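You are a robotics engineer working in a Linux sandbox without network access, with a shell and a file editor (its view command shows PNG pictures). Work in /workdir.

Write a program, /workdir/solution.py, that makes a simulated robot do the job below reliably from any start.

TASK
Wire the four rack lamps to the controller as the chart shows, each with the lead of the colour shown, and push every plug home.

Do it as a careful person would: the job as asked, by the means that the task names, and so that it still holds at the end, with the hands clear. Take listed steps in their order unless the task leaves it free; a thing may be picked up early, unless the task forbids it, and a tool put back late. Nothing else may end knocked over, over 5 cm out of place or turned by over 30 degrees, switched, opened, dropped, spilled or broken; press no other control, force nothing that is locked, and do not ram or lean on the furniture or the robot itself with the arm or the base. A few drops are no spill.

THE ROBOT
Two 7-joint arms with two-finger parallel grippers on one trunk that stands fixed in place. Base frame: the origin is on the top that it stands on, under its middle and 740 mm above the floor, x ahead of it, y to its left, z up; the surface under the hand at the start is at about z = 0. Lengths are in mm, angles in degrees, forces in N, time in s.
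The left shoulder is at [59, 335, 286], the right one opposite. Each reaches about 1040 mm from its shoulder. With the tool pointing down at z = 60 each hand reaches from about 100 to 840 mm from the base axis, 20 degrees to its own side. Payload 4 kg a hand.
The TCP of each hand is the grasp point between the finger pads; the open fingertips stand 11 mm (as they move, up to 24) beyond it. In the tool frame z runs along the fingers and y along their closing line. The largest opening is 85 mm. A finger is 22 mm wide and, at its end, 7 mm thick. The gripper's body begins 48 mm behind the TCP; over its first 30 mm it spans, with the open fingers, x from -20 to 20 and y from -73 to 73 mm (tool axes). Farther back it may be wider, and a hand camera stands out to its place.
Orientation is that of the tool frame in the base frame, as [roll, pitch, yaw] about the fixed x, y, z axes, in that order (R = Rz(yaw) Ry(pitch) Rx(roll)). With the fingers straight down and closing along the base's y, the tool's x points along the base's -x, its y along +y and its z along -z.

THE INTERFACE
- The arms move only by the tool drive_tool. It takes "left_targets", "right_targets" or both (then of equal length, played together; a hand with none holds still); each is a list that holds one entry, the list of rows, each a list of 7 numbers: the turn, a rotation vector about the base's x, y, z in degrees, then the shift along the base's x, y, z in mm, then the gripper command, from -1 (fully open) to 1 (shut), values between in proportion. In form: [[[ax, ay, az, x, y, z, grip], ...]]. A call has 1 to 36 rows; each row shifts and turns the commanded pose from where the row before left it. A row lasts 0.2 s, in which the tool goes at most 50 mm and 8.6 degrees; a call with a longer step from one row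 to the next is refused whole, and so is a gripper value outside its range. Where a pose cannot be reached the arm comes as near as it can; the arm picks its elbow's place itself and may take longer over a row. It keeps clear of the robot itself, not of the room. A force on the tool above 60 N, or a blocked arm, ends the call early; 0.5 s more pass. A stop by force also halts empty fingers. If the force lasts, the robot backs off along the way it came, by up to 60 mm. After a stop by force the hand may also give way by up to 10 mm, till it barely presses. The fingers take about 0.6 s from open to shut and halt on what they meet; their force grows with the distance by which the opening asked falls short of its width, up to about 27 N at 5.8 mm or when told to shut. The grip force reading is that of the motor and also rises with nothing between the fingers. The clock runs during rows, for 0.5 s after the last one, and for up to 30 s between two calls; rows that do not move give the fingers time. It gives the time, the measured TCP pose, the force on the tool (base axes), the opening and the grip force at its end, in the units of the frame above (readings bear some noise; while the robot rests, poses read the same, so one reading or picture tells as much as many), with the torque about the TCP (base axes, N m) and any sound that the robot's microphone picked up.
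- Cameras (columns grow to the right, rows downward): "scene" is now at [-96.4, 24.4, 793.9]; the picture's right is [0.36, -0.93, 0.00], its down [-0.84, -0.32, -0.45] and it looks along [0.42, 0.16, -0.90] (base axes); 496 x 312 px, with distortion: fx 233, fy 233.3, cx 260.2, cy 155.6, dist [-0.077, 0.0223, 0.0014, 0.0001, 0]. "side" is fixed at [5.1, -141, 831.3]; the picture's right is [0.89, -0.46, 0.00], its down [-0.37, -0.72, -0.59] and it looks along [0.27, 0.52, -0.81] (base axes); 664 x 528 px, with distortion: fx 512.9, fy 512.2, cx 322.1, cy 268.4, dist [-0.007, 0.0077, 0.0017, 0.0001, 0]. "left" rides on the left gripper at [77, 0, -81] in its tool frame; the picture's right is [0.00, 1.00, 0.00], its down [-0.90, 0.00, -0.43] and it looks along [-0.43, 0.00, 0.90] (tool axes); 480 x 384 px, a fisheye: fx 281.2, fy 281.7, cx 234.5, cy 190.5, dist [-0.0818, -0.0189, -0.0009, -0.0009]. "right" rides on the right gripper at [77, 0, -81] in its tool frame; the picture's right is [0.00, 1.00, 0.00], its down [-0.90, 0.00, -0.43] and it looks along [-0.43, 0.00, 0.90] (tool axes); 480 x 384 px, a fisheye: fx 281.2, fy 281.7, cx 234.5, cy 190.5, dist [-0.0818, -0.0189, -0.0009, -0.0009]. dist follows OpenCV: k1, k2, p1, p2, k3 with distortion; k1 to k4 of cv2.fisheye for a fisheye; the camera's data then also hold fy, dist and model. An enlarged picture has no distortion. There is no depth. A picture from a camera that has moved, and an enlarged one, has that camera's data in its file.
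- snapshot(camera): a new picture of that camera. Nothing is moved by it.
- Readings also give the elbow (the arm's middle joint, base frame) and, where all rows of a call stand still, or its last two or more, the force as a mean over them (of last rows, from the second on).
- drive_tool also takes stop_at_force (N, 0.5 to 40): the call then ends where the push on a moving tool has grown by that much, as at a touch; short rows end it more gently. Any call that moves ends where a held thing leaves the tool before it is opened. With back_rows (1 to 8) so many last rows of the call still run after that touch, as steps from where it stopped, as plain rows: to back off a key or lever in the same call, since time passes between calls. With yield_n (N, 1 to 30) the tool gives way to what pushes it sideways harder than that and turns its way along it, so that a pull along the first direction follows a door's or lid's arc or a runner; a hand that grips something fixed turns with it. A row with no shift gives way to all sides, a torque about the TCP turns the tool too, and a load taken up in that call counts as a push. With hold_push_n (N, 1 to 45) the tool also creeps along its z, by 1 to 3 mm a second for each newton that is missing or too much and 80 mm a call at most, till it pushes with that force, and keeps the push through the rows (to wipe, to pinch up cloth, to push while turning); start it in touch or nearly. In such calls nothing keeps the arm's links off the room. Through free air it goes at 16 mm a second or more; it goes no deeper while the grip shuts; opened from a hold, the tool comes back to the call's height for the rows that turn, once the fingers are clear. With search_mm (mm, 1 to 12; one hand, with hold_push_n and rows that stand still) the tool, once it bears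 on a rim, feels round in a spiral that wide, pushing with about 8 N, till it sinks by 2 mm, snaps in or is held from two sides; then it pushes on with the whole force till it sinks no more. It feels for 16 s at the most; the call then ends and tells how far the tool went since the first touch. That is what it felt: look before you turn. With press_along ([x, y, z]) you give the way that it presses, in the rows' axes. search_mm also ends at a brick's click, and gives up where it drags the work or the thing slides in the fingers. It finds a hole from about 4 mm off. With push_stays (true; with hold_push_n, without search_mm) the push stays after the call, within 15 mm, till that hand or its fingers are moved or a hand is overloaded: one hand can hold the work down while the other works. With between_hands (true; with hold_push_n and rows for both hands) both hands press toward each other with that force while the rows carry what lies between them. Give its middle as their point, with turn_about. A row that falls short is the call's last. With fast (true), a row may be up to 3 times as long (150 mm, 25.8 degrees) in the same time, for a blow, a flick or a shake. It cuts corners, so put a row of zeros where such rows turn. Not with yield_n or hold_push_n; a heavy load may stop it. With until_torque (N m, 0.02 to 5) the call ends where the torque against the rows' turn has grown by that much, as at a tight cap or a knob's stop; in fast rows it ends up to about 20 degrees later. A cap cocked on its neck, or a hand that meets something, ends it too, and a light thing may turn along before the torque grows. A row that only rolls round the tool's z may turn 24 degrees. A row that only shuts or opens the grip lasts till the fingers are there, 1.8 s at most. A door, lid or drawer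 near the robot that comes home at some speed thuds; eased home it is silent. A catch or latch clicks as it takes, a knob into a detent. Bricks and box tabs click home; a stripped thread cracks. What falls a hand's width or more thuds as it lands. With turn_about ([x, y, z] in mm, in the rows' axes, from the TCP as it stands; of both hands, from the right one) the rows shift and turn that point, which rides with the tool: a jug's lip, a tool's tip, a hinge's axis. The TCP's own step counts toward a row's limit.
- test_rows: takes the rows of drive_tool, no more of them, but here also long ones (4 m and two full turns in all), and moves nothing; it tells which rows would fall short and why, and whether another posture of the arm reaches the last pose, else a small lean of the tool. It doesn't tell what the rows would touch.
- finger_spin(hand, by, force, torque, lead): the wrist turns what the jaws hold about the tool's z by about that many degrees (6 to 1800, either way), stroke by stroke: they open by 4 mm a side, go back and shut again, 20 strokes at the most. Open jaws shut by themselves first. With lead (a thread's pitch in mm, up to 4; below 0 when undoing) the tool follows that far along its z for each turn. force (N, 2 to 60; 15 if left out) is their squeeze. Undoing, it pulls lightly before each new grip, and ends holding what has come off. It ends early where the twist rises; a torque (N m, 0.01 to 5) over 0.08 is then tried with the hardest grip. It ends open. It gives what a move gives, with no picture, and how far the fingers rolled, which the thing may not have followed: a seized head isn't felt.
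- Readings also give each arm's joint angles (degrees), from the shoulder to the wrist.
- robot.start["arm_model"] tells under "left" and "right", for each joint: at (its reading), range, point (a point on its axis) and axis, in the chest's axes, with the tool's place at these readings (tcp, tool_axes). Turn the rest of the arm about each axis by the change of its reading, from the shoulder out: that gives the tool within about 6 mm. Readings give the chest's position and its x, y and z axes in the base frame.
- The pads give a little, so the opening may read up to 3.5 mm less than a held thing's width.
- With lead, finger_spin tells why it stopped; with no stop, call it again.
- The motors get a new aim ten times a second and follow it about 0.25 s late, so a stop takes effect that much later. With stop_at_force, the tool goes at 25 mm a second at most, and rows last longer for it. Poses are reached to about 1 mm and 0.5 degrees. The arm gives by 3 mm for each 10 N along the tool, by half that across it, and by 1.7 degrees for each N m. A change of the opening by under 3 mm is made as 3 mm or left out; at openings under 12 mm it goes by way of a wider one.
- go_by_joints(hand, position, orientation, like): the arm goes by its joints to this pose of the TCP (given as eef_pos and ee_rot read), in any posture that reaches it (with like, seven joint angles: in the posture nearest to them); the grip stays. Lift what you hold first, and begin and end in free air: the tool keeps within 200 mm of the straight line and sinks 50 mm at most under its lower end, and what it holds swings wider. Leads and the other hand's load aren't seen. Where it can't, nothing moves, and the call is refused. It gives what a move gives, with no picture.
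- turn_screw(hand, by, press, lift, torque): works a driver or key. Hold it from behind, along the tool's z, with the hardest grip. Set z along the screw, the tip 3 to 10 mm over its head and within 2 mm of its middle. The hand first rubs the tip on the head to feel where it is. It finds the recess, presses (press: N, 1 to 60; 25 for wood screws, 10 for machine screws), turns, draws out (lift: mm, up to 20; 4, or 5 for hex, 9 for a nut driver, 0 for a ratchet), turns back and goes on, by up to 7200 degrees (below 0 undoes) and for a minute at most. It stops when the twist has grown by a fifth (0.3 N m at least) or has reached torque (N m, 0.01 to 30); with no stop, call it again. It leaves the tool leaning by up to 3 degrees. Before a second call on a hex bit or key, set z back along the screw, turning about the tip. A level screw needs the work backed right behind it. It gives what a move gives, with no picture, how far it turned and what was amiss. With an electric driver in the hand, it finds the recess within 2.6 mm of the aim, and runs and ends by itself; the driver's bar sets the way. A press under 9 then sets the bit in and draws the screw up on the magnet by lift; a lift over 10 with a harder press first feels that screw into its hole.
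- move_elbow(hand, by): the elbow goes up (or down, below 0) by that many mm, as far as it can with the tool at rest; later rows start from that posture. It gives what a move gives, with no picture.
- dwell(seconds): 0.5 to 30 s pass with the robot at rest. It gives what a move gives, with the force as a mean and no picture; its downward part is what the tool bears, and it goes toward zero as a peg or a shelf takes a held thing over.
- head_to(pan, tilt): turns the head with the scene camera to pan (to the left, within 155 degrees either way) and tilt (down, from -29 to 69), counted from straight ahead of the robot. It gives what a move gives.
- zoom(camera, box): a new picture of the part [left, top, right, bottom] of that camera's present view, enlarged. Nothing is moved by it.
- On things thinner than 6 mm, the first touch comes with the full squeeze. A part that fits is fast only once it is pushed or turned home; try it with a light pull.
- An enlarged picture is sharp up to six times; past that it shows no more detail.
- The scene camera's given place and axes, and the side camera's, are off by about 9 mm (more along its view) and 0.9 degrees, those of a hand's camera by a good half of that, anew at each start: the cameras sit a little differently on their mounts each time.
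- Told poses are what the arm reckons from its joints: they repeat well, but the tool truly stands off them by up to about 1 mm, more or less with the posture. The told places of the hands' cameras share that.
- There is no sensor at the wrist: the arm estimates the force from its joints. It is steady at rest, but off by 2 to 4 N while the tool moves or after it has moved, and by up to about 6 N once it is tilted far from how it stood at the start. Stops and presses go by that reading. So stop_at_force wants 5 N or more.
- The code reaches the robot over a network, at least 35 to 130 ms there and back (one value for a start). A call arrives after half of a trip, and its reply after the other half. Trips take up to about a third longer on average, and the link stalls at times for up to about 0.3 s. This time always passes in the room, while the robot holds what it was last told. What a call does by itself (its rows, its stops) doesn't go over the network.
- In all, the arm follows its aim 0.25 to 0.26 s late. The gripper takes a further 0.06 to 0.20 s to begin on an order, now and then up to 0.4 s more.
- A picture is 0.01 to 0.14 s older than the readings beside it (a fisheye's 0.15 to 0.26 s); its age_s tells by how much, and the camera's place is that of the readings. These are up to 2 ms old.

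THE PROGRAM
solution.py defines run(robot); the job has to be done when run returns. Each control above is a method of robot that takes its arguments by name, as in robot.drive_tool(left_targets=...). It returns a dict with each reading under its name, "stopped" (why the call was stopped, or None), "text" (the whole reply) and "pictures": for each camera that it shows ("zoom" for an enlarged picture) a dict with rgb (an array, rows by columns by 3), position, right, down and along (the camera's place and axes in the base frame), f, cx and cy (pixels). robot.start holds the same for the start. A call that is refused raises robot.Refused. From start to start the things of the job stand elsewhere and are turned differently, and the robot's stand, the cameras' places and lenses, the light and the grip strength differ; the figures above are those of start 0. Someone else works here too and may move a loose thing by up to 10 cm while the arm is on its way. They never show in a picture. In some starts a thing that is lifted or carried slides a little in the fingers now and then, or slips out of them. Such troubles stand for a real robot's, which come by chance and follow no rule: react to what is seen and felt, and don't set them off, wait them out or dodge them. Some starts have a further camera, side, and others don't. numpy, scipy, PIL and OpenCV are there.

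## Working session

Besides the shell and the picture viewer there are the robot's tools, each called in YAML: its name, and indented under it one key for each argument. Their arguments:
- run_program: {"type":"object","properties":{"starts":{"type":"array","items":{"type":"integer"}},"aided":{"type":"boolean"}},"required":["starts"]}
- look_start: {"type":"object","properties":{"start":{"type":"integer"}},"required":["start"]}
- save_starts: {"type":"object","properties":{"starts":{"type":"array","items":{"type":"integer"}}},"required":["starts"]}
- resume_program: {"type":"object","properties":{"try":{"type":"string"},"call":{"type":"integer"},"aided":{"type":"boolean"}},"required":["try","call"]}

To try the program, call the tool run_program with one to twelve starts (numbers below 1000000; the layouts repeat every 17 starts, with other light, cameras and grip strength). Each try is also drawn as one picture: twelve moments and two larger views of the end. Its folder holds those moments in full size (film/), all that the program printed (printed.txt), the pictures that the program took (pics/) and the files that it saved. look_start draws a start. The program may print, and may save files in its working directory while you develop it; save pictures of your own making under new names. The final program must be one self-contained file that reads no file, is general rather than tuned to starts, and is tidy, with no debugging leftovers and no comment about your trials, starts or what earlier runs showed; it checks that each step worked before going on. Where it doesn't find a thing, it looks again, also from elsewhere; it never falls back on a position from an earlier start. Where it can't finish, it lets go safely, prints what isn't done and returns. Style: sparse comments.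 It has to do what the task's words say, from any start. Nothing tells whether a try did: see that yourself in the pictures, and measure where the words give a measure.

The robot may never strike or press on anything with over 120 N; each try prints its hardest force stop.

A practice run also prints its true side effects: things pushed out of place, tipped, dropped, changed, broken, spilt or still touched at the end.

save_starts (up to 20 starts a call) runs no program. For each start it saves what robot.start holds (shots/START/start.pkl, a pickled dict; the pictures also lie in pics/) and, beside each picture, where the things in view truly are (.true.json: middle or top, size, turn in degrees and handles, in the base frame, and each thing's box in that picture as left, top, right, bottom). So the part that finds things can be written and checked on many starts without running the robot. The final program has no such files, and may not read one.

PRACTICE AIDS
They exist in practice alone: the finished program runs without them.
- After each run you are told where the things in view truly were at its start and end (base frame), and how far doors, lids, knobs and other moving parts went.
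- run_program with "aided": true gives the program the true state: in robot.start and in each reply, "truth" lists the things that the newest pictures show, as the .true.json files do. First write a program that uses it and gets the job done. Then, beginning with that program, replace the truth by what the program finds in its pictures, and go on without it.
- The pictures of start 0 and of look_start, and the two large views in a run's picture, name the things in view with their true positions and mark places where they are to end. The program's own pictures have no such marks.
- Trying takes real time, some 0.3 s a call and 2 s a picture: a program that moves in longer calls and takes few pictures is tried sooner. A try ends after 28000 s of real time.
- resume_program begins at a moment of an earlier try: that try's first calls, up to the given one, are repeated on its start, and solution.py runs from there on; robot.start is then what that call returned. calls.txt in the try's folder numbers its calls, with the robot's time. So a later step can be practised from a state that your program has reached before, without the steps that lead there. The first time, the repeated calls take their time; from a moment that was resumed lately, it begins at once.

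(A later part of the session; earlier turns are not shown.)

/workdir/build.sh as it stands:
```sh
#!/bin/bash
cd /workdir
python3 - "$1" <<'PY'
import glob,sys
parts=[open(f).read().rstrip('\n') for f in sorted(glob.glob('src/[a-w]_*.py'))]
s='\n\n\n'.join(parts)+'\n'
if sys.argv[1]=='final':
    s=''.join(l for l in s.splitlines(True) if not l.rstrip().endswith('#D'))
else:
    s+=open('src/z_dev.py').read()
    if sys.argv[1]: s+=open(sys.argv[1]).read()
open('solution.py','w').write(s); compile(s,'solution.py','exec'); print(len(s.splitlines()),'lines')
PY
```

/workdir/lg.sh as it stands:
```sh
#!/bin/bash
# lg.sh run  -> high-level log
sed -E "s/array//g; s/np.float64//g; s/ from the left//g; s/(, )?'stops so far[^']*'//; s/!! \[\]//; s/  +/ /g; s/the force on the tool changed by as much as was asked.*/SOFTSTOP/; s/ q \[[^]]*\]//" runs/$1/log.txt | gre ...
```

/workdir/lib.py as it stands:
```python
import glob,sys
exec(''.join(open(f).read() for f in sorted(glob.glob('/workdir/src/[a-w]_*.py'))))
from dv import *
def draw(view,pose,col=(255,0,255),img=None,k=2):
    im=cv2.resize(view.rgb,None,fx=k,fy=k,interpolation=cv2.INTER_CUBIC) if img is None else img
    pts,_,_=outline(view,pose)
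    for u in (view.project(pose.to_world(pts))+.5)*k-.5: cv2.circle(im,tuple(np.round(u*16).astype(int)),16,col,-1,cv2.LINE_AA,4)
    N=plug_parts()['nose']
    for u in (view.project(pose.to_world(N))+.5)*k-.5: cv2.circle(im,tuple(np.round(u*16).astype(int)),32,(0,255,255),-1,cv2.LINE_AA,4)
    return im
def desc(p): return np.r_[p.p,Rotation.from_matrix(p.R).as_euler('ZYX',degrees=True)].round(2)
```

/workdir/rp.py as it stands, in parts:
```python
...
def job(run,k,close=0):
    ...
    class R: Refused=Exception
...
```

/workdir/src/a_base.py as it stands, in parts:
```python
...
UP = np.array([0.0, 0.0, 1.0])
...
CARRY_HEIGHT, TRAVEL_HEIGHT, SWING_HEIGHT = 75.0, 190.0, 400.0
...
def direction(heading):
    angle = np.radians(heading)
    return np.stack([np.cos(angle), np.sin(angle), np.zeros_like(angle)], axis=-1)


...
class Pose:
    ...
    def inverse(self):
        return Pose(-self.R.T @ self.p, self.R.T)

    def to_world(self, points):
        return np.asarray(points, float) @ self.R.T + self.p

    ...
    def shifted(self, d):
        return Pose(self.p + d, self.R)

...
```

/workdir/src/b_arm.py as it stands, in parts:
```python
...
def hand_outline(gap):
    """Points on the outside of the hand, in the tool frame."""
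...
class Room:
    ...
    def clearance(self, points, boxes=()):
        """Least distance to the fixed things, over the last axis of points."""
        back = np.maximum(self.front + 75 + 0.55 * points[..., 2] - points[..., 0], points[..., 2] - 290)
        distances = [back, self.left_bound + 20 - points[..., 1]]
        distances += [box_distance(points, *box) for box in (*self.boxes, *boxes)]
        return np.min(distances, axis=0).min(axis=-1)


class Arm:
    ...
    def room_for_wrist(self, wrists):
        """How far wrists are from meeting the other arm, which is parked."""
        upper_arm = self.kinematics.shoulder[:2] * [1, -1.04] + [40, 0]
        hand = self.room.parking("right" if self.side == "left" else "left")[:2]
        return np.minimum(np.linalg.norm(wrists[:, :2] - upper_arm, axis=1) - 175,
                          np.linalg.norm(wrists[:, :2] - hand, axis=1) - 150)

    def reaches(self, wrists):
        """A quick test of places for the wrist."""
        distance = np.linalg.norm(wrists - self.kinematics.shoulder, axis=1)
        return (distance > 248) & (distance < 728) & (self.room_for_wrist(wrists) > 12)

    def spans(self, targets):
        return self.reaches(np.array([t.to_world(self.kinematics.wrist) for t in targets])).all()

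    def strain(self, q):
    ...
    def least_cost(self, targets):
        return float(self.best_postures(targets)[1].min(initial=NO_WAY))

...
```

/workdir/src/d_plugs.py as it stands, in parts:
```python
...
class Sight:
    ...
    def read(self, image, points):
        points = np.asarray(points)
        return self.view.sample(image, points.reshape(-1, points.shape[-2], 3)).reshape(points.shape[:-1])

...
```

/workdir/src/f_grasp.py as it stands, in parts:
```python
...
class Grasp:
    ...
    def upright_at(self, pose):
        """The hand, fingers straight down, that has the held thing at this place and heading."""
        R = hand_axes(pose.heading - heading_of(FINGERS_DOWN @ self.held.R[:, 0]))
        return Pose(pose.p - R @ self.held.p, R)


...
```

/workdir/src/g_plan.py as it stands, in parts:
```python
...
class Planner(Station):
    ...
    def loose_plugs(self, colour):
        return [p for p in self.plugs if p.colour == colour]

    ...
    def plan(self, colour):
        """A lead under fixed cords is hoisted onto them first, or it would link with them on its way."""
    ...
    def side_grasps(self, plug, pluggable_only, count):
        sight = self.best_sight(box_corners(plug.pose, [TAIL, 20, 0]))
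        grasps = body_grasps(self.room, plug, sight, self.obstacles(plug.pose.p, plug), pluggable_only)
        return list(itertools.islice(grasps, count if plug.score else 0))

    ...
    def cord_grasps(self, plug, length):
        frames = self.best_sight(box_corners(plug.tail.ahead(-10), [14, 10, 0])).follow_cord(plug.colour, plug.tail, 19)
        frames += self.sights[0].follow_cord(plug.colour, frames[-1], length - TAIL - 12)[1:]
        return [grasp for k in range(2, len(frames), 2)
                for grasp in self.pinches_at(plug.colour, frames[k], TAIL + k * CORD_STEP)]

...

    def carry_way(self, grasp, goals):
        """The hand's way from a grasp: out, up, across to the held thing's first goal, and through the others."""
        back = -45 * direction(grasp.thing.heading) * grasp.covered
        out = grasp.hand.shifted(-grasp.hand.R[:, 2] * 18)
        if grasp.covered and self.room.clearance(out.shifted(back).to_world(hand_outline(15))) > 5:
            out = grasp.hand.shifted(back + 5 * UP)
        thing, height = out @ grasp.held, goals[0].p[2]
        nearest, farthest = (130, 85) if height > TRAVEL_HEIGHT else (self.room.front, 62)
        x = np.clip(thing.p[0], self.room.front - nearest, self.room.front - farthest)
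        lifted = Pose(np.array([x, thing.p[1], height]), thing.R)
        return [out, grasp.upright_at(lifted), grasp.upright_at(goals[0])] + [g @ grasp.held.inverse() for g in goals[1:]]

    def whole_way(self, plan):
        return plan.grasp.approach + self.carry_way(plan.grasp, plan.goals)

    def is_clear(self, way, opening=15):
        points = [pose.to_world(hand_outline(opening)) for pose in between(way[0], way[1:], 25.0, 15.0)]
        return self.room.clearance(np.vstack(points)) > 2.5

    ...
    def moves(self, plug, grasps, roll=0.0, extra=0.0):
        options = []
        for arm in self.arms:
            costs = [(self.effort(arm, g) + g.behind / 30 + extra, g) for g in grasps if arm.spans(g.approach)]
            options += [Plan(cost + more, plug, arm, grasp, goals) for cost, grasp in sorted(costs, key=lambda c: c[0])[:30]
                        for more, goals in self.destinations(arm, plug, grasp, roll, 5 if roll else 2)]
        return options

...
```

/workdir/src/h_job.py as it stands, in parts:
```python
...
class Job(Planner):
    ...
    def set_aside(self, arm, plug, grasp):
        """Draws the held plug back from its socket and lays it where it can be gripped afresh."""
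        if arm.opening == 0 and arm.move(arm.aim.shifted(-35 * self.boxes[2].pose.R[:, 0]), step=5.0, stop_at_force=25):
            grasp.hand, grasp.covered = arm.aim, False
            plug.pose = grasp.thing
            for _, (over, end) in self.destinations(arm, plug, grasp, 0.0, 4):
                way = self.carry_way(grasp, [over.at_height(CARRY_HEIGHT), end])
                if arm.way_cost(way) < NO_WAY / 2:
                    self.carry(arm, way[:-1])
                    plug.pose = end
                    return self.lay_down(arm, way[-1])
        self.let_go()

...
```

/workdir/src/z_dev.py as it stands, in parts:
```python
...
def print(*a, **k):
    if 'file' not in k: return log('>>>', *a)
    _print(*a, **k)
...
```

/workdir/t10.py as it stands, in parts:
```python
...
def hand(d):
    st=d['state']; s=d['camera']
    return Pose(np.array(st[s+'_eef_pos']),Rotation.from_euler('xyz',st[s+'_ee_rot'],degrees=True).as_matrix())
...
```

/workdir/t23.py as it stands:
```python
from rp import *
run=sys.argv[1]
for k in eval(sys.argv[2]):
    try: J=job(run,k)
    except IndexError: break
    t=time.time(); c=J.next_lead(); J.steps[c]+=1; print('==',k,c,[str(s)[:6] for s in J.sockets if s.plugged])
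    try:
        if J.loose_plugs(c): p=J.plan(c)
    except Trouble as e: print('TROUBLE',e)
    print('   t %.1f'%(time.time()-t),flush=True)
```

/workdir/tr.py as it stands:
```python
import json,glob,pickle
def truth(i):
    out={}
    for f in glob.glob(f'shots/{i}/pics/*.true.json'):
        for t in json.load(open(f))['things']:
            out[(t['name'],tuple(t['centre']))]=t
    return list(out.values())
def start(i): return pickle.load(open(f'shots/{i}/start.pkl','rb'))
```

```bash
cd /workdir && python3 t13.py 012_start0 '[8]' && cat > t24.py <<'E'
from rp import *
J=job(sys.argv[1],int(sys.argv[2])); c=sys.argv[3]
print([(str(s),s.colour) for s in J.sockets if s.plugged])
for p in J.loose_plugs(c):
    gs=J.side_grasps(p,False,40); cs=J.cord_grasps(p,340)
    print(len(gs),len(cs),sorted({g.behind for g in cs}))
    for a in J.arms: print(a.side,sum(a.spans(g.approach) for g in gs),sum(a.spans(g.approach) for g in cs))
    o=J.moves(p,gs+cs); print(len(o),sorted(round(x.cost) for x in o)[:20])
    print([(x.arm.side[0],x.arm.spans(J.whole_way(x)),J.is_clear(J.whole_way(x)[3:]),round(x.arm.least_cost(J.whole_way(x)))) for x in sorted(o,key=lambda x:x.cost)[:20]])
E
python3 t24.py 012_start0 8 yellow
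```

```text
60
PLUGS [('r', 274, 133, 56, 0.93), ('r', 249, 178, 48, 0.85), ('y', 243, 223, -64, 0.84)]
[('lamp 1 from the left', 'blue'), ('port 2 from the left', 'yellow'), ('port 3 from the left', 'blue'), ('port 4 from the left', 'green'), ('lamp 4 from the left', 'green')]
40 84 [np.float64(38.0), np.float64(50.0), np.float64(62.0), np.float64(74.0), np.float64(86.0), np.float64(98.0), np.float64(110.0), np.float64(122.0), np.float64(134.0), np.float64(146.0), np.float64(158.0), np.float64(170.0), np.float64(182.0), np.float64(194.0)]
left 3 8
right 11 13
68 [10, 10, 10, 10, 11, 11, 11, 11, 12, 12, 12, 12, 12, 12, 12, 13, 13, 13, 13, 13]
[('r', np.False_, np.True_, 1000), ('r', np.False_, np.True_, 1000), ('r', np.False_, np.True_, 1000), ('r', np.False_, np.True_, 1000), ('r', np.False_, np.True_, 1000), ('r', np.False_, np.True_, 1000), ('r', np.False_, np.True_, 1000), ('r', np.False_, np.True_, 1000), ('r', np.False_, np.True_, 1000), ('r', np.False_, np.True_, 1000), ('l', np.False_, np.True_, 1000), ('r', np.False_, np.True_, 1000), ('r', np.False_, np.True_, 1000), ('r', np.False_, np.True_, 1000), ('r', np.False_, np.True_, 1000), ('l', np.False_, np.True_, 1000), ('l', np.False_, np.True_, 1000), ('r', np.False_, np.True_, 1000), ('r', np.False_, np.True_, 1000), ('l', np.False_, np.True_, 1000)]
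```

View /workdir/v/m.png

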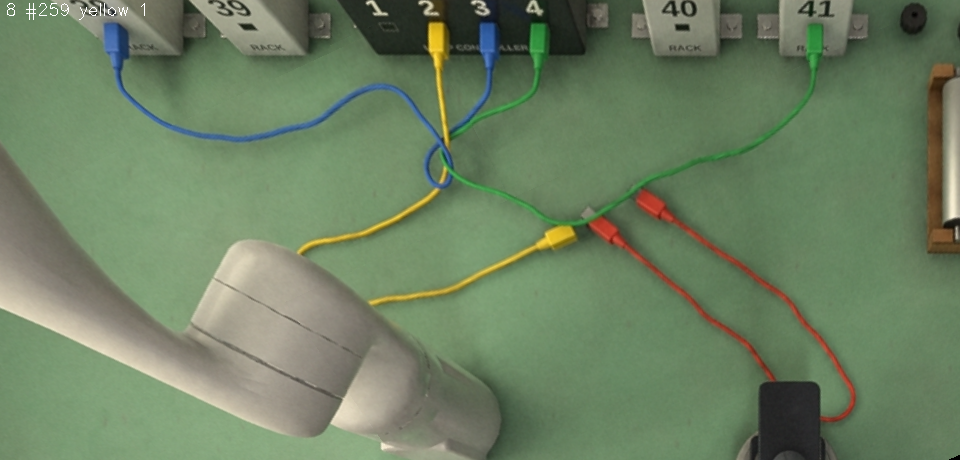

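```bash
cd /workdir && python3 - <<'E'
p='src/g_plan.py'; s=open(p).read()
old=s[s.index("    def carry_way(self, grasp, goals):"):s.index("    def is_clear(self, way")]
new='''    def carry_way(self, arm, grasp, goals):
        """The hand's way from a grasp: out, up, across to the held thing's first goal, and through the others."""
        back = -45 * direction(grasp.thing.heading)
        out = grasp.hand.shifted(-grasp.hand.R[:, 2] * 18)
        if grasp.covered and self.room.clearance(out.shifted(back).to_world(hand_outline(15))) > 5:
            out = grasp.hand.shifted(back + 5 * UP)
        thing, height = out @ grasp.held, goals[0].p[2]
        ahead = self.room.front - thing.p[0]
        ahead = np.clip(ahead, 85, 130) if height > TRAVEL_HEIGHT else max(ahead, 62)
        lifted = Pose(np.array([self.room.front - ahead, thing.p[1], height]), thing.R)
        up = grasp.upright_at(lifted) if arm.spans([grasp.upright_at(lifted)], 20) else lifted @ grasp.held.inverse()
        return [out, up, grasp.upright_at(goals[0])] + [goal @ grasp.held.inverse() for goal in goals[1:]]

    def whole_way(self, plan):
        return plan.grasp.approach + self.carry_way(plan.arm, plan.grasp, plan.goals)

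'''
s=s.replace(old,new); open(p,'w').write(s)
p='src/h_job.py'; s=open(p).read()
s=s.replace("self.carry_way(plan.grasp, plan.goals)","self.carry_way(plan.arm, plan.grasp, plan.goals)").replace("self.carry_way(grasp, [","self.carry_way(arm, grasp, [")
open(p,'w').write(s)
p='src/b_arm.py'; s=open(p).read()
s=s.replace('''    def reaches(self, wrists):
        """A quick test of places for the wrist."""
        distance = np.linalg.norm(wrists - self.kinematics.shoulder, axis=1)
        return (distance > 248) & (distance < 728) & (self.room_for_wrist(wrists) > 12)

    def spans(self, targets):
        return self.reaches(np.array([t.to_world(self.kinematics.wrist) for t in targets])).all()
''','''    def reaches(self, wrists, margin=0.0):
        """A quick test of places for the wrist."""
        distance = np.linalg.norm(wrists - self.kinematics.shoulder, axis=1)
        return np.min([distance - 248, 728 - distance, self.room_for_wrist(wrists) - 12], axis=0) > margin

    def spans(self, targets, margin=0.0):
        return self.reaches(np.array([t.to_world(self.kinematics.wrist) for t in targets]), margin).all()
''')
open(p,'w').write(s)
E
python3 t23.py 012_start0 '[8,10]' 2>&1 | cut -c1-250; for r in 012_start4 012_start8 012_start12; do python3 t23.py $r 'range(0,10)' 2>&1 | grep -v PLUGS| cut -c1-250; done
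```

```text
PLUGS [('r', 274, 133, 56, 0.93), ('r', 249, 178, 48, 0.85), ('y', 243, 223, -64, 0.84)]
== 8 yellow ['lamp 1', 'port 2', 'port 3', 'port 4', 'lamp 4']
PLAN yellow move right cost 15.6 3.1 behind 62 held [ 0.  0. 24.] open 20 [220. 274.  26. -64.  15. 180.] [310. 200.   5. -64.   0.   0.]
   t 1.4
PLUGS [('r', 274, 133, 56, 0.93), ('r', 248, 179, 56, 0.86), ('y', 243, 223, -64, 0.84)]
== 10 yellow ['lamp 1', 'port 2', 'port 3', 'port 4', 'lamp 4']
PLAN yellow move right cost 15.6 3.1 behind 62 held [ 0.  0. 24.] open 20 [220. 274.  26. -64.  15. 180.] [310. 200.   5. -64.   0.   0.]
   t 1.3
== 0 red []
PLAN red lamp 2 from the left left cost 6.8 0.8 behind 0 held [-5.  0. 20.] open 31 [ 181.   60.   27. -116.    6. -180.] 
   t 2.1
== 1 blue ['port 3']
PLAN blue move left cost 10.9 2.0 behind 62 held [ 0.  0. 21.] open 20 [ 371.  -70.   24. -172.    0.  180.] [326. -33.   5.   8.   0.   0.]
   t 1.9
== 2 blue ['port 3']
PLAN blue lamp 1 from the left left cost 6.5 0.0 behind 0 held [-5.  0. 22.] open 31 [316. -28.  27. 180.  12. 180.] 
   t 0.7
== 3 red ['lamp 1', 'port 3']
PLAN red lamp 2 from the left left cost 7.3 0.8 behind 0 held [-5.  0. 20.] open 31 [ 180.   67.   27. -108.    6. -180.] 
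   t 2.0
== 4 green ['lamp 1', 'port 3', 'port 4']
PLAN green move right cost 15.3 2.0 behind 98 held [ 0.  0. 22.] open 20 [369. 207.  24. -44.   0. 180.] [278.  31.   4.  33.   0.   0.]
   t 3.6
== 5 green ['lamp 1', 'port 3', 'port 4']
PLAN green lamp 4 from the left left cost 5.7 0.0 behind 0 held [-5.  0. 22.] open 31 [276.  43.  27. -76.  12. 180.] 
   t 1.3
== 6 red ['lamp 1', 'port 3', 'port 4', 'lamp 4']
PLAN red lamp 2 from the left left cost 6.8 0.8 behind 0 held [-5.  0. 20.] open 31 [ 162.    4.   27. -124.    6.  180.] 
   t 1.8
== 7 red ['lamp 1', 'port 1', 'port 3', 'port 4', 'lamp 4']
PLAN red lamp 2 from the left left cost 13.6 4.0 behind 0 held [-5.  0. 25.] open 24 [138. 184.  30. -87.  12. 166.] 
   t 0.5
== 8 red ['lamp 1', 'port 1', 'port 3', 'port 4', 'lamp 4']
PLAN red lamp 2 from the left left cost 8.8 1.4 behind 0 held [-5.  0. 23.] open 31 [181. 143.  29. -69.   6. 173.] 
   t 1.5
== 9 yellow ['lamp 1', 'lamp 2', 'port 1', 'port 3', 'port 4', 'lamp 4']
PLAN yellow hoist left cost 23.8 4.0 behind 276 held [ 0.  0. 22.] open 20 [282. 483.  24. -41.   0. 180.] [296.  -5. 364. 139.   0.   0.]
   t 5.7
== 0 blue []
PLAN blue lamp 1 from the left left cost 6.7 0.8 behind 0 held [-5.  0. 20.] open 31 [ 332. -142.   27. -116.    6. -180.] 
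   t 1.6
== 1 blue ['port 3']
PLAN blue lamp 1 from the left left cost 15.1 2.6 behind 0 held [-13.   0.  26.] open 31 [ 408. -112.   29. -107.   12. -173.] 
   t 0.7
== 2 red ['lamp 1', 'port 3']
PLAN red hoist right cost 23.8 5.4 behind 278 held [ 0.  0. 25.] open 20 [ 260. -257.   26.   53.   15.  180.] [241. -66. 362.  73. -15.  -0.]
   t 6.0
== 3 green ['lamp 1', 'port 3', 'port 4']
PLAN green move right cost 12.4 5.1 behind 0 held [ 8.  0. 23.] open 31 [303.  23.  30. 140.   6. 180.] [326. -69.   9. -40.   0.   0.]
   t 1.3
== 4 green ['lamp 1', 'port 3', 'port 4']
PLAN green lamp 4 from the left right cost 6.6 0.8 behind 0 held [-5.  0. 20.] open 31 [316. -69.  27. 132.   6. 180.] 
   t 0.6
== 5 green ['lamp 1', 'port 3', 'port 4']
PLAN green lamp 4 from the left right cost 6.6 0.8 behind 0 held [-5.  0. 20.] open 31 [307. -67.  27. 132.   6. 180.] 
   t 0.6
== 6 green ['lamp 1', 'port 3', 'port 4']
PLAN green lamp 4 from the left right cost 9.5 3.6 behind 0 held [-5.  0. 24.] open 31 [290. -69.  30. 124.   6. 180.] 
   t 0.2
== 7 red ['lamp 1', 'port 3', 'port 4', 'lamp 4']
PLAN red hoist left cost 20.3 4.7 behind 280 held [-0.  0. 25.] open 20 [ 251. -249.   26.   53.   15.  180.] [297. 159. 360.  53. -15.  -0.]
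   t 6.8
== 8 red ['lamp 1', 'port 3', 'port 4', 'lamp 4']
PLAN red hoist right cost 20.9 3.1 behind 276 held [ 0.  0. 22.] open 20 [ 320. -221.   24.  -33.    0.  180.] [279. 191. 364. 147.   0.   0.]
   t 7.1
== 9 red ['lamp 1', 'port 1', 'port 3', 'port 4', 'lamp 4']
PLAN red lamp 2 from the left left cost 9.5 3.6 behind 0 held [-5.  0. 24.] open 31 [239.  42.  30. -52.   6. 180.] 
   t 0.5
== 0 red []
PLAN red lamp 2 from the left left cost 6.7 0.8 behind 0 held [-5.  0. 20.] open 31 [ 202.  -76.   27. -108.    6. -180.] 
   t 0.9
== 1 green ['port 4']
PLAN green move right cost 14.6 2.0 behind 134 held [ 0.  0. 22.] open 20 [287.  23.  24. 128.   0. 180.] [278. -37.   4.  -4.   0.   0.]
   t 1.8
== 2 green ['port 4']
PLAN green lamp 4 from the left right cost 6.5 0.8 behind 0 held [-5.  0. 20.] open 31 [299. -98.  27. 148.   6. 180.] 
   t 0.6
== 3 red ['port 4', 'lamp 4']
PLAN red hoist left cost 28.4 5.2 behind 202 held [-0.  0. 27.] open 20 [ 129. -272.   27.   70.   25.  180.] [322. 156. 410.  70. -25.   0.]
   t 4.7
== 4 red ['port 4', 'lamp 4']
PLAN red hoist left cost 28.3 5.2 behind 203 held [ 0.  0. 27.] open 20 [ 129. -272.   27.   69.   25.  180.] [322. 156. 410.  69. -25.  -0.]
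   t 4.5
== 5 red ['port 1', 'port 4', 'lamp 4']
PLAN red move left cost 9.6 2.0 behind 50 held [ 0.  0. 20.] open 20 [320. -56.  24. 180.   0. 180.] [326. -21.   7.   0.   0.   0.]
   t 1.8
== 6 red ['port 1', 'port 4', 'lamp 4']
PLAN red lamp 2 from the left right cost 5.5 0.0 behind 0 held [-5.  0. 22.] open 31 [ 329.  -19.   27. -172.   12.  180.] 
   t 0.9
== 7 blue ['lamp 2', 'port 1', 'port 4', 'lamp 4']
PLAN blue hoist left cost 20.9 5.2 behind 268 held [ 0.  0. 27.] open 20 [ 231. -276.   27.   82.   25.  180.] [325. 282. 372.  82. -25.  -0.]
   t 5.0
== 8 blue ['lamp 2', 'port 1', 'port 4', 'lamp 4']
PLAN blue hoist left cost 20.9 5.2 behind 268 held [ 0.  0. 27.] open 20 [ 231. -276.   27.   82.   25.  180.] [325. 282. 372.  82. -25.  -0.]
   t 5.0
== 9 blue ['lamp 2', 'port 1', 'port 4', 'lamp 4']
PLAN blue hoist left cost 22.1 5.2 behind 259 held [-0.  0. 27.] open 20 [ 222. -320.   27.   74.   25.  180.] [304. 285. 381.  74. -25.  -0.]
   t 4.1
```

```bash
cd /workdir && ./build.sh
```

```text
1996 lines
```

run_program:
  starts: [0,4,8,12]
  aided: true

```text
start 0: the program ran to its end; ended at 866 s after 397 calls; force stops 0; side effects: none; picture: runs/014_start0/film.png
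truly, at the start (base frame, mm): red lead middle [162.0, 11.0, 3.0]; red plug middle [236.0, 157.0, 7.0], turned -35.0 degrees; red plug middle [271.0, 133.0, 7.0], turned -35.0 degrees; yellow lead middle [285.0, 470.0, 3.0]; yellow plug middle [226.0, 316.0, 7.0], turned 168.0 degrees; yellow plug middle [267.0, 308.0, 7.0], turned 167.0 degrees; blue lead middle [379.0, 116.0, 3.0]; blue plug middle [328.0, 272.0, 7.0], turned 11.0 degrees; blue plug middle [369.0, 280.0, 7.0], turned 11.0 degrees; green lead middle [352.0, 582.0, 4.0]; green plug middle [305.0, 423.0, 7.0], turned 174.0 degrees; green plug middle [345.0, 420.0, 7.0], turned 176.0 degrees; thumb nut middle [453.0, -124.0, 8.0], turned 0.0 degrees; steel roller middle [311.0, -165.0, 26.0], turned -90.0 degrees; wiring chart middle [619.0, 375.0, 133.0], turned -88.0 degrees; thumb nut middle [443.0, -181.0, 8.0], turned 0.0 degrees
truly, at the end (base frame, mm): red lead middle [250.0, 448.0, 17.0]; red plug middle [407.0, 510.0, 45.0], turned -90.0 degrees; red plug middle [407.0, 377.0, 45.0], turned -90.0 degrees; yellow lead middle [285.0, 215.0, 25.0]; yellow plug middle [407.0, 100.0, 45.0], turned -91.0 degrees; yellow plug middle [407.0, 329.0, 45.0], turned -90.0 degrees; blue lead middle [276.0, 456.0, 20.0]; blue plug middle [407.0, 635.0, 45.0], turned -90.0 degrees; blue plug middle [407.0, 281.0, 45.0], turned -90.0 degrees; green lead middle [259.0, 111.0, 22.0]; green plug middle [407.0, 233.0, 44.0], turned 90.0 degrees; green plug middle [407.0, -25.0, 45.0], turned 90.0 degrees; leaflet middle [643.0, -535.0, 133.0], turned -90.0 degrees; thumb nut middle [443.0, -295.0, 8.0], turned 0.0 degrees; steel roller middle [311.0, -285.0, 26.0], turned -90.0 degrees; thumb nut middle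 [453.0, -238.0, 8.0], turned 0.0 degrees

start 4: the program ran to its end; ended at 931 s after 444 calls; force stops 0; side effects: none; picture: runs/014_start4/film.png
truly, at the start (base frame, mm): red lead middle [140.0, -95.0, 3.0]; red plug middle [179.0, 65.0, 7.0], turned -21.0 degrees; red plug middle [219.0, 50.0, 7.0], turned -21.0 degrees; yellow lead middle [261.0, 356.0, 3.0]; yellow plug middle [238.0, 194.0, 7.0], turned 179.0 degrees; yellow plug middle [280.0, 194.0, 7.0], turned 179.0 degrees; blue lead middle [348.0, -208.0, 3.0]; blue plug middle [370.0, -49.0, 7.0], turned -7.0 degrees; blue plug middle [411.0, -54.0, 7.0], turned -7.0 degrees; green lead middle [337.0, 344.0, 3.0]; green plug middle [330.0, 180.0, 7.0], turned -175.0 degrees; green plug middle [372.0, 184.0, 7.0], turned -175.0 degrees; wiring chart middle [603.0, 95.0, 133.0], turned -90.0 degrees
truly, at the end (base frame, mm): red lead middle [250.0, 249.0, 16.0]; red plug middle [407.0, 310.0, 45.0], turned -90.0 degrees; red plug middle [407.0, 177.0, 45.0], turned -90.0 degrees; yellow lead middle [256.0, 15.0, 17.0]; yellow plug middle [407.0, -100.0, 45.0], turned -90.0 degrees; yellow plug middle [408.0, 129.0, 45.0], turned -90.0 degrees; blue lead middle [276.0, 259.0, 21.0]; blue plug middle [407.0, 435.0, 45.0], turned -90.0 degrees; blue plug middle [407.0, 81.0, 45.0], turned -90.0 degrees; green lead middle [279.0, -99.0, 25.0]; green plug middle [407.0, 33.0, 45.0], turned -90.0 degrees; green plug middle [407.0, -225.0, 45.0], turned -90.0 degrees; thumb nut middle [453.0, -438.0, 8.0], turned 0.0 degrees; thumb nut middle [443.0, -381.0, 8.0], turned 0.0 degrees; thumb nut middle [443.0, -495.0, 8.0], turned 0.0 degrees; red roller middle [311.0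, -425.0, 26.0], turned -90.0 degrees

start 8: the program ran to its end; ended at 951 s after 443 calls; force stops 0; side effects: none; picture: runs/014_start8/film.png
truly, at the start (base frame, mm): red lead middle [258.0, -263.0, 4.0]; red plug middle [231.0, -110.0, 7.0], turned -5.0 degrees; red plug middle [269.0, -92.0, 7.0], turned 5.0 degrees; yellow lead middle [273.0, 172.0, 4.0]; yellow plug middle [184.0, 27.0, 7.0], turned 155.0 degrees; yellow plug middle [229.0, 21.0, 7.0], turned 151.0 degrees; blue lead middle [295.0, -295.0, 5.0]; blue plug middle [331.0, -134.0, 7.0], turned -22.0 degrees; blue plug middle [370.0, -150.0, 7.0], turned -15.0 degrees; green lead middle [271.0, 209.0, 5.0]; green plug middle [280.0, 39.0, 7.0], turned -175.0 degrees; green plug middle [320.0, 59.0, 7.0], turned -176.0 degrees; wiring chart middle [640.0, -23.0, 133.0], turned -88.0 degrees; thumb nut middle [453.0, -424.0, 8.0], turned 0.0 degrees
truly, at the end (base frame, mm): red lead middle [264.0, 178.0, 20.0]; red plug middle [407.0, 77.0, 45.0], turned -90.0 degrees; red plug middle [407.0, 210.0, 45.0], turned -90.0 degrees; yellow lead middle [257.0, -85.0, 19.0]; yellow plug middle [407.0, -200.0, 45.0], turned -90.0 degrees; yellow plug middle [407.0, 29.0, 45.0], turned -90.0 degrees; blue lead middle [279.0, 144.0, 18.0]; blue plug middle [407.0, 335.0, 45.0], turned -89.0 degrees; blue plug middle [407.0, -18.0, 45.0], turned -92.0 degrees; green lead middle [260.0, -196.0, 20.0]; green plug middle [407.0, -325.0, 45.0], turned -90.0 degrees; green plug middle [408.0, -67.0, 45.0], turned -90.0 degrees; thumb nut middle [453.0, -424.0, 8.0], turned 0.0 degrees; thumb nut middle [443.0, -481.0, 8.0], turned 0.0 degrees; steel roller middle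 [311.0, -465.0, 26.0], turned -90.0 degrees; thumb nut middle [453.0, -538.0, 8.0], turned 0.0 degrees

start 12: the program ran to its end; ended at 807 s after 377 calls; force stops 0; side effects: none; picture: runs/014_start12/film.png
truly, at the start (base frame, mm): red lead middle [171.0, -229.0, 3.0]; red plug middle [200.0, -68.0, 7.0], turned -18.0 degrees; red plug middle [240.0, -80.0, 7.0], turned -18.0 degrees; yellow lead middle [198.0, 260.0, 4.0]; yellow plug middle [207.0, 96.0, 8.0], turned -2.0 degrees; yellow plug middle [241.0, 109.0, 7.0], turned 23.0 degrees; blue lead middle [307.0, -220.0, 3.0]; blue plug middle [367.0, -67.0, 7.0], turned -29.0 degrees; blue plug middle [404.0, -88.0, 7.0], turned -28.0 degrees; green lead middle [288.0, 250.0, 3.0]; green plug middle [326.0, 89.0, 7.0], turned -167.0 degrees; green plug middle [361.0, 106.0, 7.0], turned -157.0 degrees; wiring chart middle [611.0, 6.0, 133.0], turned -88.0 degrees; thumb nut middle [453.0, -424.0, 8.0], turned 0.0 degrees; steel roller middle [311.0, -465.0, 26.0], turned -90.0 degrees; thumb nut middle [443.0, -481.0, 8.0], turned 0.0 degrees
truly, at the end (base frame, mm): red lead middle [250.0, 146.0, 16.0]; red plug middle [407.0, 210.0, 45.0], turned -90.0 degrees; red plug middle [407.0, 77.0, 45.0], turned -90.0 degrees; yellow lead middle [265.0, -92.0, 27.0]; yellow plug middle [407.0, 29.0, 45.0], turned 90.0 degrees; yellow plug middle [407.0, -200.0, 45.0], turned 90.0 degrees; blue lead middle [275.0, 155.0, 22.0]; blue plug middle [407.0, 335.0, 45.0], turned -90.0 degrees; blue plug middle [407.0, -19.0, 45.0], turned -90.0 degrees; green lead middle [261.0, -186.0, 29.0]; green plug middle [407.0, -324.0, 45.0], turned 87.0 degrees; green plug middle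 [407.0, -67.0, 45.0], turned -90.0 degrees; thumb nut middle [453.0, -424.0, 8.0], turned 0.0 degrees; thumb nut middle [443.0, -481.0, 8.0], turned 0.0 degrees; steel roller middle [311.0, -465.0, 26.0], turned -90.0 degrees; thumb nut middle [453.0, -538.0, 8.0], turned 0.0 degrees
```

```bash
cd /workdir; for s in 0 4 8 12; do echo "=== $s"; ./lg.sh 014_start$s 170 | grep -v -E "PLUGS|SURVEY|^ (held|grip|check)|heard: snap" ; done
```

```text
=== 0
LEAD red 1
PLAN red lamp 2 left cost 9.8 0.0 behind 0 held [-5. 0. 22.] open 31 [ 234. 149. 28. -124. 12. -180.] 
PLAN red lamp 2 left cost 5.2 0.0 behind 0 held [-5. 0. 22.] open 31 [ 232. 148. 28. -124. 12. -180.] 
LEAD red 1
PLAN red move right cost 9.6 2.5 behind 0 held [-9. 0. 21.] open 20 [332. 140. 27. 132. 6. 180.] [278. 119. 9. -48. 0. 0.]
PLAN red move right cost 3.9 1.7 behind 0 held [-9. 0. 21.] open 24 [ 328. 141. 27. 128. 6. -180.] [278. 119. 9. -52. 0. 0.]
LEAD red 2
PLAN red port 1 left cost 6.9 1.4 behind 0 held [-5. 0. 23.] open 31 [ 280. 129. 29. 109. 6. -173.] 
PLAN red port 1 left cost 1.9 1.4 behind 0 held [-5. 0. 23.] open 31 [ 277. 131. 29. 111. 6. -173.] 
LEAD blue 1
PLAN blue lamp 1 left cost 7.6 0.0 behind 0 held [-5. 0. 22.] open 31 [333. 262. 28. -76. 12. 180.] 
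PLAN blue lamp 1 left cost 7.4 0.0 behind 0 held [-5. 0. 22.] open 31 [331. 262. 28. -76. 12. 180.] 
LEAD blue 1
PLAN blue port 3 left cost 6.5 1.1 behind 0 held [-9. 0. 21.] open 31 [ 386. 290. 27. -164. 6. -180.] 
PLAN blue port 3 left cost 1.5 0.8 behind 0 held [-5. 0. 20.] open 31 [ 386. 291. 27. -165. 6. 180.] 
LEAD yellow 1
PLAN yellow hoist left cost 29.6 7.9 behind 230 held [ 0. 0. 22.] open 11 [281. 575. 24. 57. 0. 180.] [296. 195. 410. 57. 0. 0.]
PLAN yellow hoist left cost 18.7 3.5 behind 260 held [ 0. 0. 22.] open 11 [302. 605. 24. 49. 0. 180.] [294. 195. 380. 49. 0. 0.]
PLAN yellow hoist left cost 16.6 3.5 behind 260 held [ 0. 0. 22.] open 11 [302. 605. 24. 49. 0. 180.] [294. 195. 380. 49. 0. 0.]
LEAD yellow 2
PLAN yellow lamp 3 right cost 10.4 3.9 behind 0 held [-5. 0. 25.] open 31 [ 222. 251. 30. 70. 6. -166.] 
PLAN yellow lamp 3 right cost 4.6 2.9 behind 0 held [-5. 0. 25.] open 31 [ 221. 254. 31. 69. 11. -166.] 
LEAD yellow 1
PLAN yellow port 2 left cost 6.4 0.8 behind 0 held [-5. 0. 20.] open 31 [347. 36. 27. 116. 6. 180.] 
PLAN yellow port 2 left cost 1.4 0.8 behind 0 held [-5. 0. 19.] open 31 [343. 38. 26. 114. 5. 180.] 
LEAD green 1
PLAN green hoist left cost 30.5 2.0 behind 170 held [ 0. 0. 22.] open 20 [346. 601. 24. 78. 0. 180.] [294. 19. 410. 78. 0. 0.]
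PLAN green hoist left cost 24.8 5.4 behind 221 held [ 0. 0. 26.] open 20 [346. 659. 28. 80. 15. 171.] [294. 19. 410. 82. -15. 9.]
PLAN green hoist left cost 19.1 3.1 behind 233 held [ 0. -0. 25.] open 20 [350. 671. 26. 86. 15. 180.] [294. 19. 407. 86. -15. 0.]
LEAD green 2
PLAN green lamp 4 right cost 7.3 1.5 behind 0 held [-5. 0. 22.] open 20 [300. 80. 28. 92. 12. 180.] 
PLAN green lamp 4 right cost 2.4 1.5 behind 0 held [-5. 0. 22.] open 20 [297. 82. 28. 92. 12. 180.] 
 #317 dr r t=718 [297.6, 83.3, 33.2] [180, 12, 92] F [2.2, 1.0, 2.4] g 20.0 !! ["stopped in row 8 (right hand): SOFTSTOP
LEAD green 1
PLAN green port 4 left cost 9.4 4.0 behind 0 held [-5. 0. 24.] open 24 [375. 59. 29. 178. 6. 166.] 
PLAN green port 4 left cost 5.0 4.6 behind 0 held [-5. 0. 23.] open 20 [372. 61. 29. 176. 6. 166.] 
=== 4
LEAD red 1
PLAN red lamp 2 left cost 7.2 0.8 behind 0 held [-5. 0. 20.] open 31 [ 180. 59. 27. -108. 6. -180.] 
PLAN red lamp 2 left cost 2.3 0.8 behind 0 held [-5. 0. 20.] open 31 [ 176. 58. 27. -112. 6. -180.] 
LEAD red 1
PLAN red port 1 right cost 5.4 0.0 behind 0 held [-5. 0. 22.] open 31 [329. 100. 28. 148. 12. 180.] 
PLAN red port 1 right cost 0.9 0.0 behind 0 held [-5. 0. 22.] open 31 [324. 101. 28. 152. 12. 180.] 
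LEAD blue 1
PLAN blue lamp 1 left cost 12.8 3.9 behind 0 held [-5. 0. 25.] open 31 [ 367. -58. 30. -98. 6. -166.] 
PLAN blue lamp 1 left cost 3.8 1.9 behind 0 held [-0. 0. 22.] open 31 [ 367. -51. 29. -96. 6. -173.] 
LEAD blue 1
PLAN blue move right cost 15.4 5.4 behind 62 held [ 0. 0. 25.] open 20 [370. 38. 28. 130. 15. 171.] [326. 31. 5. -48. 0. 0.]
PLAN blue move right cost 8.3 3.1 behind 62 held [ 0. 0. 23.] open 20 [ 366. 42. 26. 129. 15. -180.] [326. 31. 6. -51. 0. 0.]
LEAD blue 2
PLAN blue port 3 right cost 5.7 0.0 behind 0 held [-5. 0. 22.] open 31 [331. 42. 28. 132. 12. 180.] 
PLAN blue port 3 right cost 1.3 0.0 behind 0 held [-5. 0. 22.] open 31 [327. 43. 28. 133. 12. 180.] 
LEAD yellow 1
PLAN yellow hoist left cost 20.7 3.6 behind 276 held [ 0. 0. 22.] open 20 [278. 484. 24. -33. 0. 180.] [295. -5. 364. 147. 0. 0.]
PLAN yellow hoist left cost 14.3 2.0 behind 276 held [ 0. 0. 22.] open 20 [276. 481. 24. -41. 0. 180.] [296. -5. 364. 139. 0. 0.]
LEAD yellow 2
PLAN yellow lamp 3 right cost 6.4 0.8 behind 0 held [-5. 0. 20.] open 31 [300. 21. 27. 100. 6. 180.] 
PLAN yellow lamp 3 right cost 2.5 0.8 behind 0 held [-5. 0. 19.] open 31 [296. 22. 27. 103. 4. 180.] 
LEAD yellow 1
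PLAN yellow port 2 right cost 9.0 3.4 behind 0 held [-8. 0. 26.] open 20 [386. 20. 28. 148. 22. 180.] 
PLAN yellow port 2 right cost 2.5 0.8 behind 0 held [-9. 0. 22.] open 31 [381. 17. 29. 149. 10. 173.] 
LEAD green 1
PLAN green hoist left cost 15.7 3.8 behind 293 held [-0. 0. 25.] open 20 [334. 475. 26. 41. 15. 180.] [ 282. -181. 347. 41. -15. -0.]
PLAN green hoist left cost 11.2 4.1 behind 293 held [ 0. 0. 25.] open 20 [331. 478. 26. 33. 15. 180.] [ 282. -181. 347. 33. -15. -0.]
LEAD green 2
PLAN green lamp 4 right cost 9.6 3.9 behind 0 held [-9. 0. 24.] open 31 [ 280. -123. 30. 92. 6. 180.] 
PLAN green lamp 4 right cost 6.3 3.7 behind 0 held [-9. 0. 22.] open 24 [ 276. -124. 30. 95. 1. 180.] 
LEAD green 1
PLAN green move left cost 14.0 4.2 behind 50 held [ 0. 0. 21.] open 20 [ 264. -267. 26. -60. 0. 171.] [ 278. -225. 7. -60. 0. 0.]
PLAN green move left cost 9.0 4.2 behind 50 held [ 0. -0. 21.] open 20 [ 262. -268. 26. -60. 0. 171.] [ 278. -225. 7. -60. 0. 0.]
LEAD green 2
PLAN green port 4 right cost 17.5 9.0 behind 0 held [-12. 0. 31.] open 24 [ 305. -280. 31. 138. 21. -165.] 
PLAN green port 4 right cost 11.5 7.8 behind 0 held [-8. 0. 30.] open 24 [ 305. -280. 31. 136. 21. -165.] 
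>>> Trying again: the fingers met something on their way down.
LEAD green 3
PLAN green port 4 right cost 23.3 9.0 behind 0 held [-12. 0. 31.] open 24 [ 305. -280. 31. 138. 21. -165.] 
PLAN green port 4 right cost 17.5 7.8 behind 0 held [-8. 0. 30.] open 24 [ 305. -280. 31. 136. 21. -165.] 
>>> Trying again: the fingers met something on their way down.
LEAD green 4
PLAN green move left cost 15.1 4.2 behind 50 held [ 0. -0. 21.] open 20 [ 287. -260. 26. -52. 0. 171.] [ 326. -145. 7. -52. 0. 0.]
PLAN green move left cost 10.3 4.2 behind 50 held [ 0. -0. 21.] open 20 [ 286. -261. 26. -52. 0. 171.] [ 294. -225. 7. -52. 0. 0.]
LEAD green 5
PLAN green move left cost 17.0 3.5 behind 62 held [ 0. 0. 21.] open 11 [ 303. -262. 24. -52. 0. 180.] [ 326. -161. 5. -52. 0. 0.]
PLAN green move left cost 12.9 4.2 behind 62 held [ 0. -0. 22.] open 20 [ 305. -260. 26. -52. 0. 171.] [ 326. -161. 5. -52. 0. 0.]
LEAD green 6
PLAN green port 4 left cost 7.6 2.1 behind 0 held [-13. 0. 24.] open 24 [ 384. -151. 28. -156. 12. -180.] 
PLAN green port 4 left cost 3.0 2.6 behind 0 held [-13. 0. 26.] open 31 [ 380. -151. 29. -157. 12. 173.] 
=== 8
LEAD blue 1
PLAN blue lamp 1 left cost 6.7 0.8 behind 0 held [-5. 0. 20.] open 31 [ 332. -143. 27. -116. 6. -180.] 
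PLAN blue lamp 1 left cost 1.8 0.8 behind 0 held [-5. 0. 20.] open 31 [ 328. -142. 27. -112. 6. 180.] 
LEAD blue 1
PLAN blue port 3 left cost 5.3 0.0 behind 0 held [-5. 0. 22.] open 31 [ 382. -104. 28. 164. 12. 180.] 
PLAN blue port 3 left cost 1.1 0.0 behind 0 held [-5. 0. 22.] open 31 [ 378. -101. 28. 163. 12. -180.] 
LEAD red 1
PLAN red hoist right cost 27.8 3.1 behind 221 held [ 0. 0. 25.] open 20 [ 240. -224. 26. 21. 15. 180.] [259. -66. 410. 41. -15. 0.]
PLAN red hoist right cost 21.4 3.1 behind 229 held [ 0. 0. 25.] open 20 [ 229. -224. 26. 24. 15. 180.] [276. -66. 410. 44. -15. 0.]
LEAD red 2
PLAN red lamp 2 left cost 9.4 3.6 behind 0 held [-5. 0. 24.] open 31 [ 341. -131. 30. -68. 6. 180.] 
PLAN red lamp 2 left cost 5.9 3.6 behind 0 held [-5. 0. 24.] open 31 [ 338. -131. 30. -71. 6. 180.] 
>>> Trying again: the red plug has slid in the fingers.
LEAD red 3
PLAN red lamp 2 right cost 6.3 0.8 behind 0 held [-5. 0. 20.] open 31 [ 213. 28. 27. -156. 6. -180.] 
PLAN red lamp 2 right cost 1.4 0.8 behind 0 held [-5. 0. 20.] open 31 [ 210. 29. 27. -152. 6. 180.] 
LEAD red 1
PLAN red port 1 right cost 9.1 3.7 behind 0 held [-5. 0. 26.] open 31 [329. -25. 31. 148. 12. 180.] 
PLAN red port 1 right cost 5.0 4.2 behind 0 held [-0. 0. 25.] open 31 [ 329. -26. 31. 148. 12. -180.] 
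LEAD yellow 1
PLAN yellow hoist left cost 19.0 3.1 behind 261 held [ 0. 0. 22.] open 20 [342. 277. 24. -74. 0. 180.] [ 258. -104. 379. 126. 0. 0.]
PLAN yellow hoist left cost 13.0 2.0 behind 261 held [ 0. 0. 22.] open 20 [337. 276. 24. -74. 0. 180.] [ 259. -105. 379. 126. 0. 0.]
LEAD yellow 2
PLAN yellow lamp 3 right cost 6.0 0.0 behind 0 held [-5. 0. 22.] open 31 [277. -86. 28. 68. 12. 180.] 
PLAN yellow lamp 3 right cost 1.0 0.0 behind 0 held [-5. 0. 20.] open 31 [ 270. -85. 30. 77. 1. -180.] 
LEAD yellow 1
PLAN yellow port 2 left cost 5.4 0.0 behind 0 held [-5. 0. 22.] open 31 [ 378. -112. 28. 164. 12. 180.] 
PLAN yellow port 2 left cost 0.7 0.0 behind 0 held [-5. 0. 20.] open 31 [ 373. -109. 27. 164. 10. 180.] 
 #307 dr l t=659 [285.2, -37.4, 35.7] [180, 11, -180] F [1.3, -0.5, 0.8] g 14.8 !! ["stopped in row 14 (left hand): SOFTSTOP
>>> Trying again: the yellow plug has slid in the fingers.
LEAD yellow 2
PLAN yellow port 2 left cost 5.6 0.0 behind 0 held [-5. 0. 22.] open 31 [ 299. -35. 28. -148. 12. -180.] 
PLAN yellow port 2 left cost 1.1 0.0 behind 0 held [-5. 0. 20.] open 31 [ 295. -34. 27. -148. 10. -180.] 
LEAD green 1
PLAN green hoist left cost 20.8 4.1 behind 296 held [-0. 0. 25.] open 20 [276. 381. 26. 16. 15. 180.] [ 298. -121. 344. 16. -15. -0.]
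PLAN green hoist left cost 16.7 4.7 behind 296 held [ 0. 0. 25.] open 20 [277. 381. 26. 4. 15. 180.] [ 298. -121. 344. 4. -15. -0.]
LEAD green 2
PLAN green lamp 4 right cost 6.7 0.8 behind 0 held [-5. 0. 20.] open 31 [ 311. -115. 27. 100. 6. 180.] 
PLAN green lamp 4 right cost 1.9 0.8 behind 0 held [-5. 0. 20.] open 31 [ 307. -114. 27. 100. 6. 180.] 
LEAD green 1
PLAN green port 4 left cost 5.3 0.0 behind 0 held [-5. 0. 22.] open 31 [ 388. -129. 28. 172. 12. 180.] 
PLAN green port 4 left cost 0.6 0.0 behind 0 held [-5. 0. 22.] open 31 [ 384. -128. 28. 176. 12. 180.] 
=== 12
LEAD red 1
PLAN red lamp 2 left cost 6.7 0.8 behind 0 held [-5. 0. 20.] open 31 [ 202. -76. 27. -108. 6. -180.] 
PLAN red lamp 2 left cost 1.8 0.8 behind 0 held [-5. 0. 20.] open 31 [ 198. -74. 27. -108. 6. -180.] 
LEAD red 1
PLAN red port 1 right cost 5.4 0.0 behind 0 held [-5. 0. 22.] open 31 [335. -24. 28. 148. 12. 180.] 
PLAN red port 1 right cost 1.4 0.0 behind 0 held [-5. 0. 22.] open 31 [331. -22. 28. 149. 12. 180.] 
LEAD blue 1
PLAN blue lamp 1 left cost 8.2 2.2 behind 0 held [-9. 0. 23.] open 24 [ 364. -77. 28. -115. 6. -173.] 
PLAN blue lamp 1 left cost 2.4 1.4 behind 0 held [-5. 0. 23.] open 31 [ 361. -73. 29. -118. 6. -173.] 
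LEAD blue 1
PLAN blue port 3 left cost 9.9 4.3 behind 0 held [-9. 0. 26.] open 24 [382. -72. 30. 137. 12. 166.] 
PLAN blue port 3 left cost 4.1 2.4 behind 0 held [-13. 0. 26.] open 31 [377. -66. 30. 140. 12. 173.] 
LEAD yellow 1
PLAN yellow hoist left cost 35.5 6.1 behind 180 held [ 0. -0. 27.] open 20 [185. 393. 27. 33. 25. 180.] [ 278. -105. 410. 13. -25. -0.]
PLAN yellow hoist left cost 30.4 5.4 behind 180 held [ 0. 0. 27.] open 20 [186. 391. 27. 25. 25. 180.] [ 278. -105. 410. 5. -25. -0.]
LEAD yellow 2
PLAN yellow lamp 3 right cost 8.0 2.2 behind 0 held [-5. 0. 20.] open 20 [282. -8. 27. 84. 6. 180.] 
PLAN yellow lamp 3 right cost 4.5 2.1 behind 0 held [-9. 0. 19.] open 24 [276. -1. 30. 86. -0. 173.] 
LEAD yellow 1
PLAN yellow port 2 left cost 5.4 0.0 behind 0 held [-5. 0. 22.] open 31 [ 375. -126. 28. 180. 12. 180.] 
PLAN yellow port 2 left cost 0.4 0.0 behind 0 held [-5. 0. 20.] open 31 [ 370. -124. 27. 178. 11. -180.] 
LEAD green 1
PLAN green hoist right cost 20.7 5.2 behind 272 held [ 0. 0. 27.] open 20 [249. 339. 27. -86. 25. 180.] [ 303. -280. 368. 94. 25. 0.]
PLAN green hoist right cost 16.9 5.2 behind 272 held [ 0. 0. 27.] open 20 [245. 339. 27. -86. 25. 180.] [ 304. -279. 368. 94. 25. 0.]
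LEAD green 2
PLAN green lamp 4 right cost 8.8 1.4 behind 0 held [-5. 0. 23.] open 31 [ 265. -248. 29. 109. 6. -173.] 
PLAN green lamp 4 right cost 4.0 1.4 behind 0 held [-5. 0. 23.] open 31 [ 262. -246. 29. 107. 6. -173.] 
LEAD green 1
PLAN green move left cost 12.5 2.0 behind 74 held [ 0. 0. 22.] open 20 [ 325. -178. 24. 12. 0. 180.] [ 278. -149. 4. -15. 0. 0.]
PLAN green move left cost 7.3 2.0 behind 74 held [ 0. 0. 22.] open 20 [ 324. -173. 24. 4. 0. 180.] [ 278. -149. 4. -15. 0. 0.]
LEAD green 2
PLAN green port 4 left cost 6.0 0.0 behind 0 held [-5. 0. 22.] open 31 [231. 138. 28. -52. 12. 180.] 
PLAN green port 4 left cost 1.3 0.0 behind 0 held [-5. 0. 20.] open 31 [225. 139. 27. -58. 9. 180.] 
```

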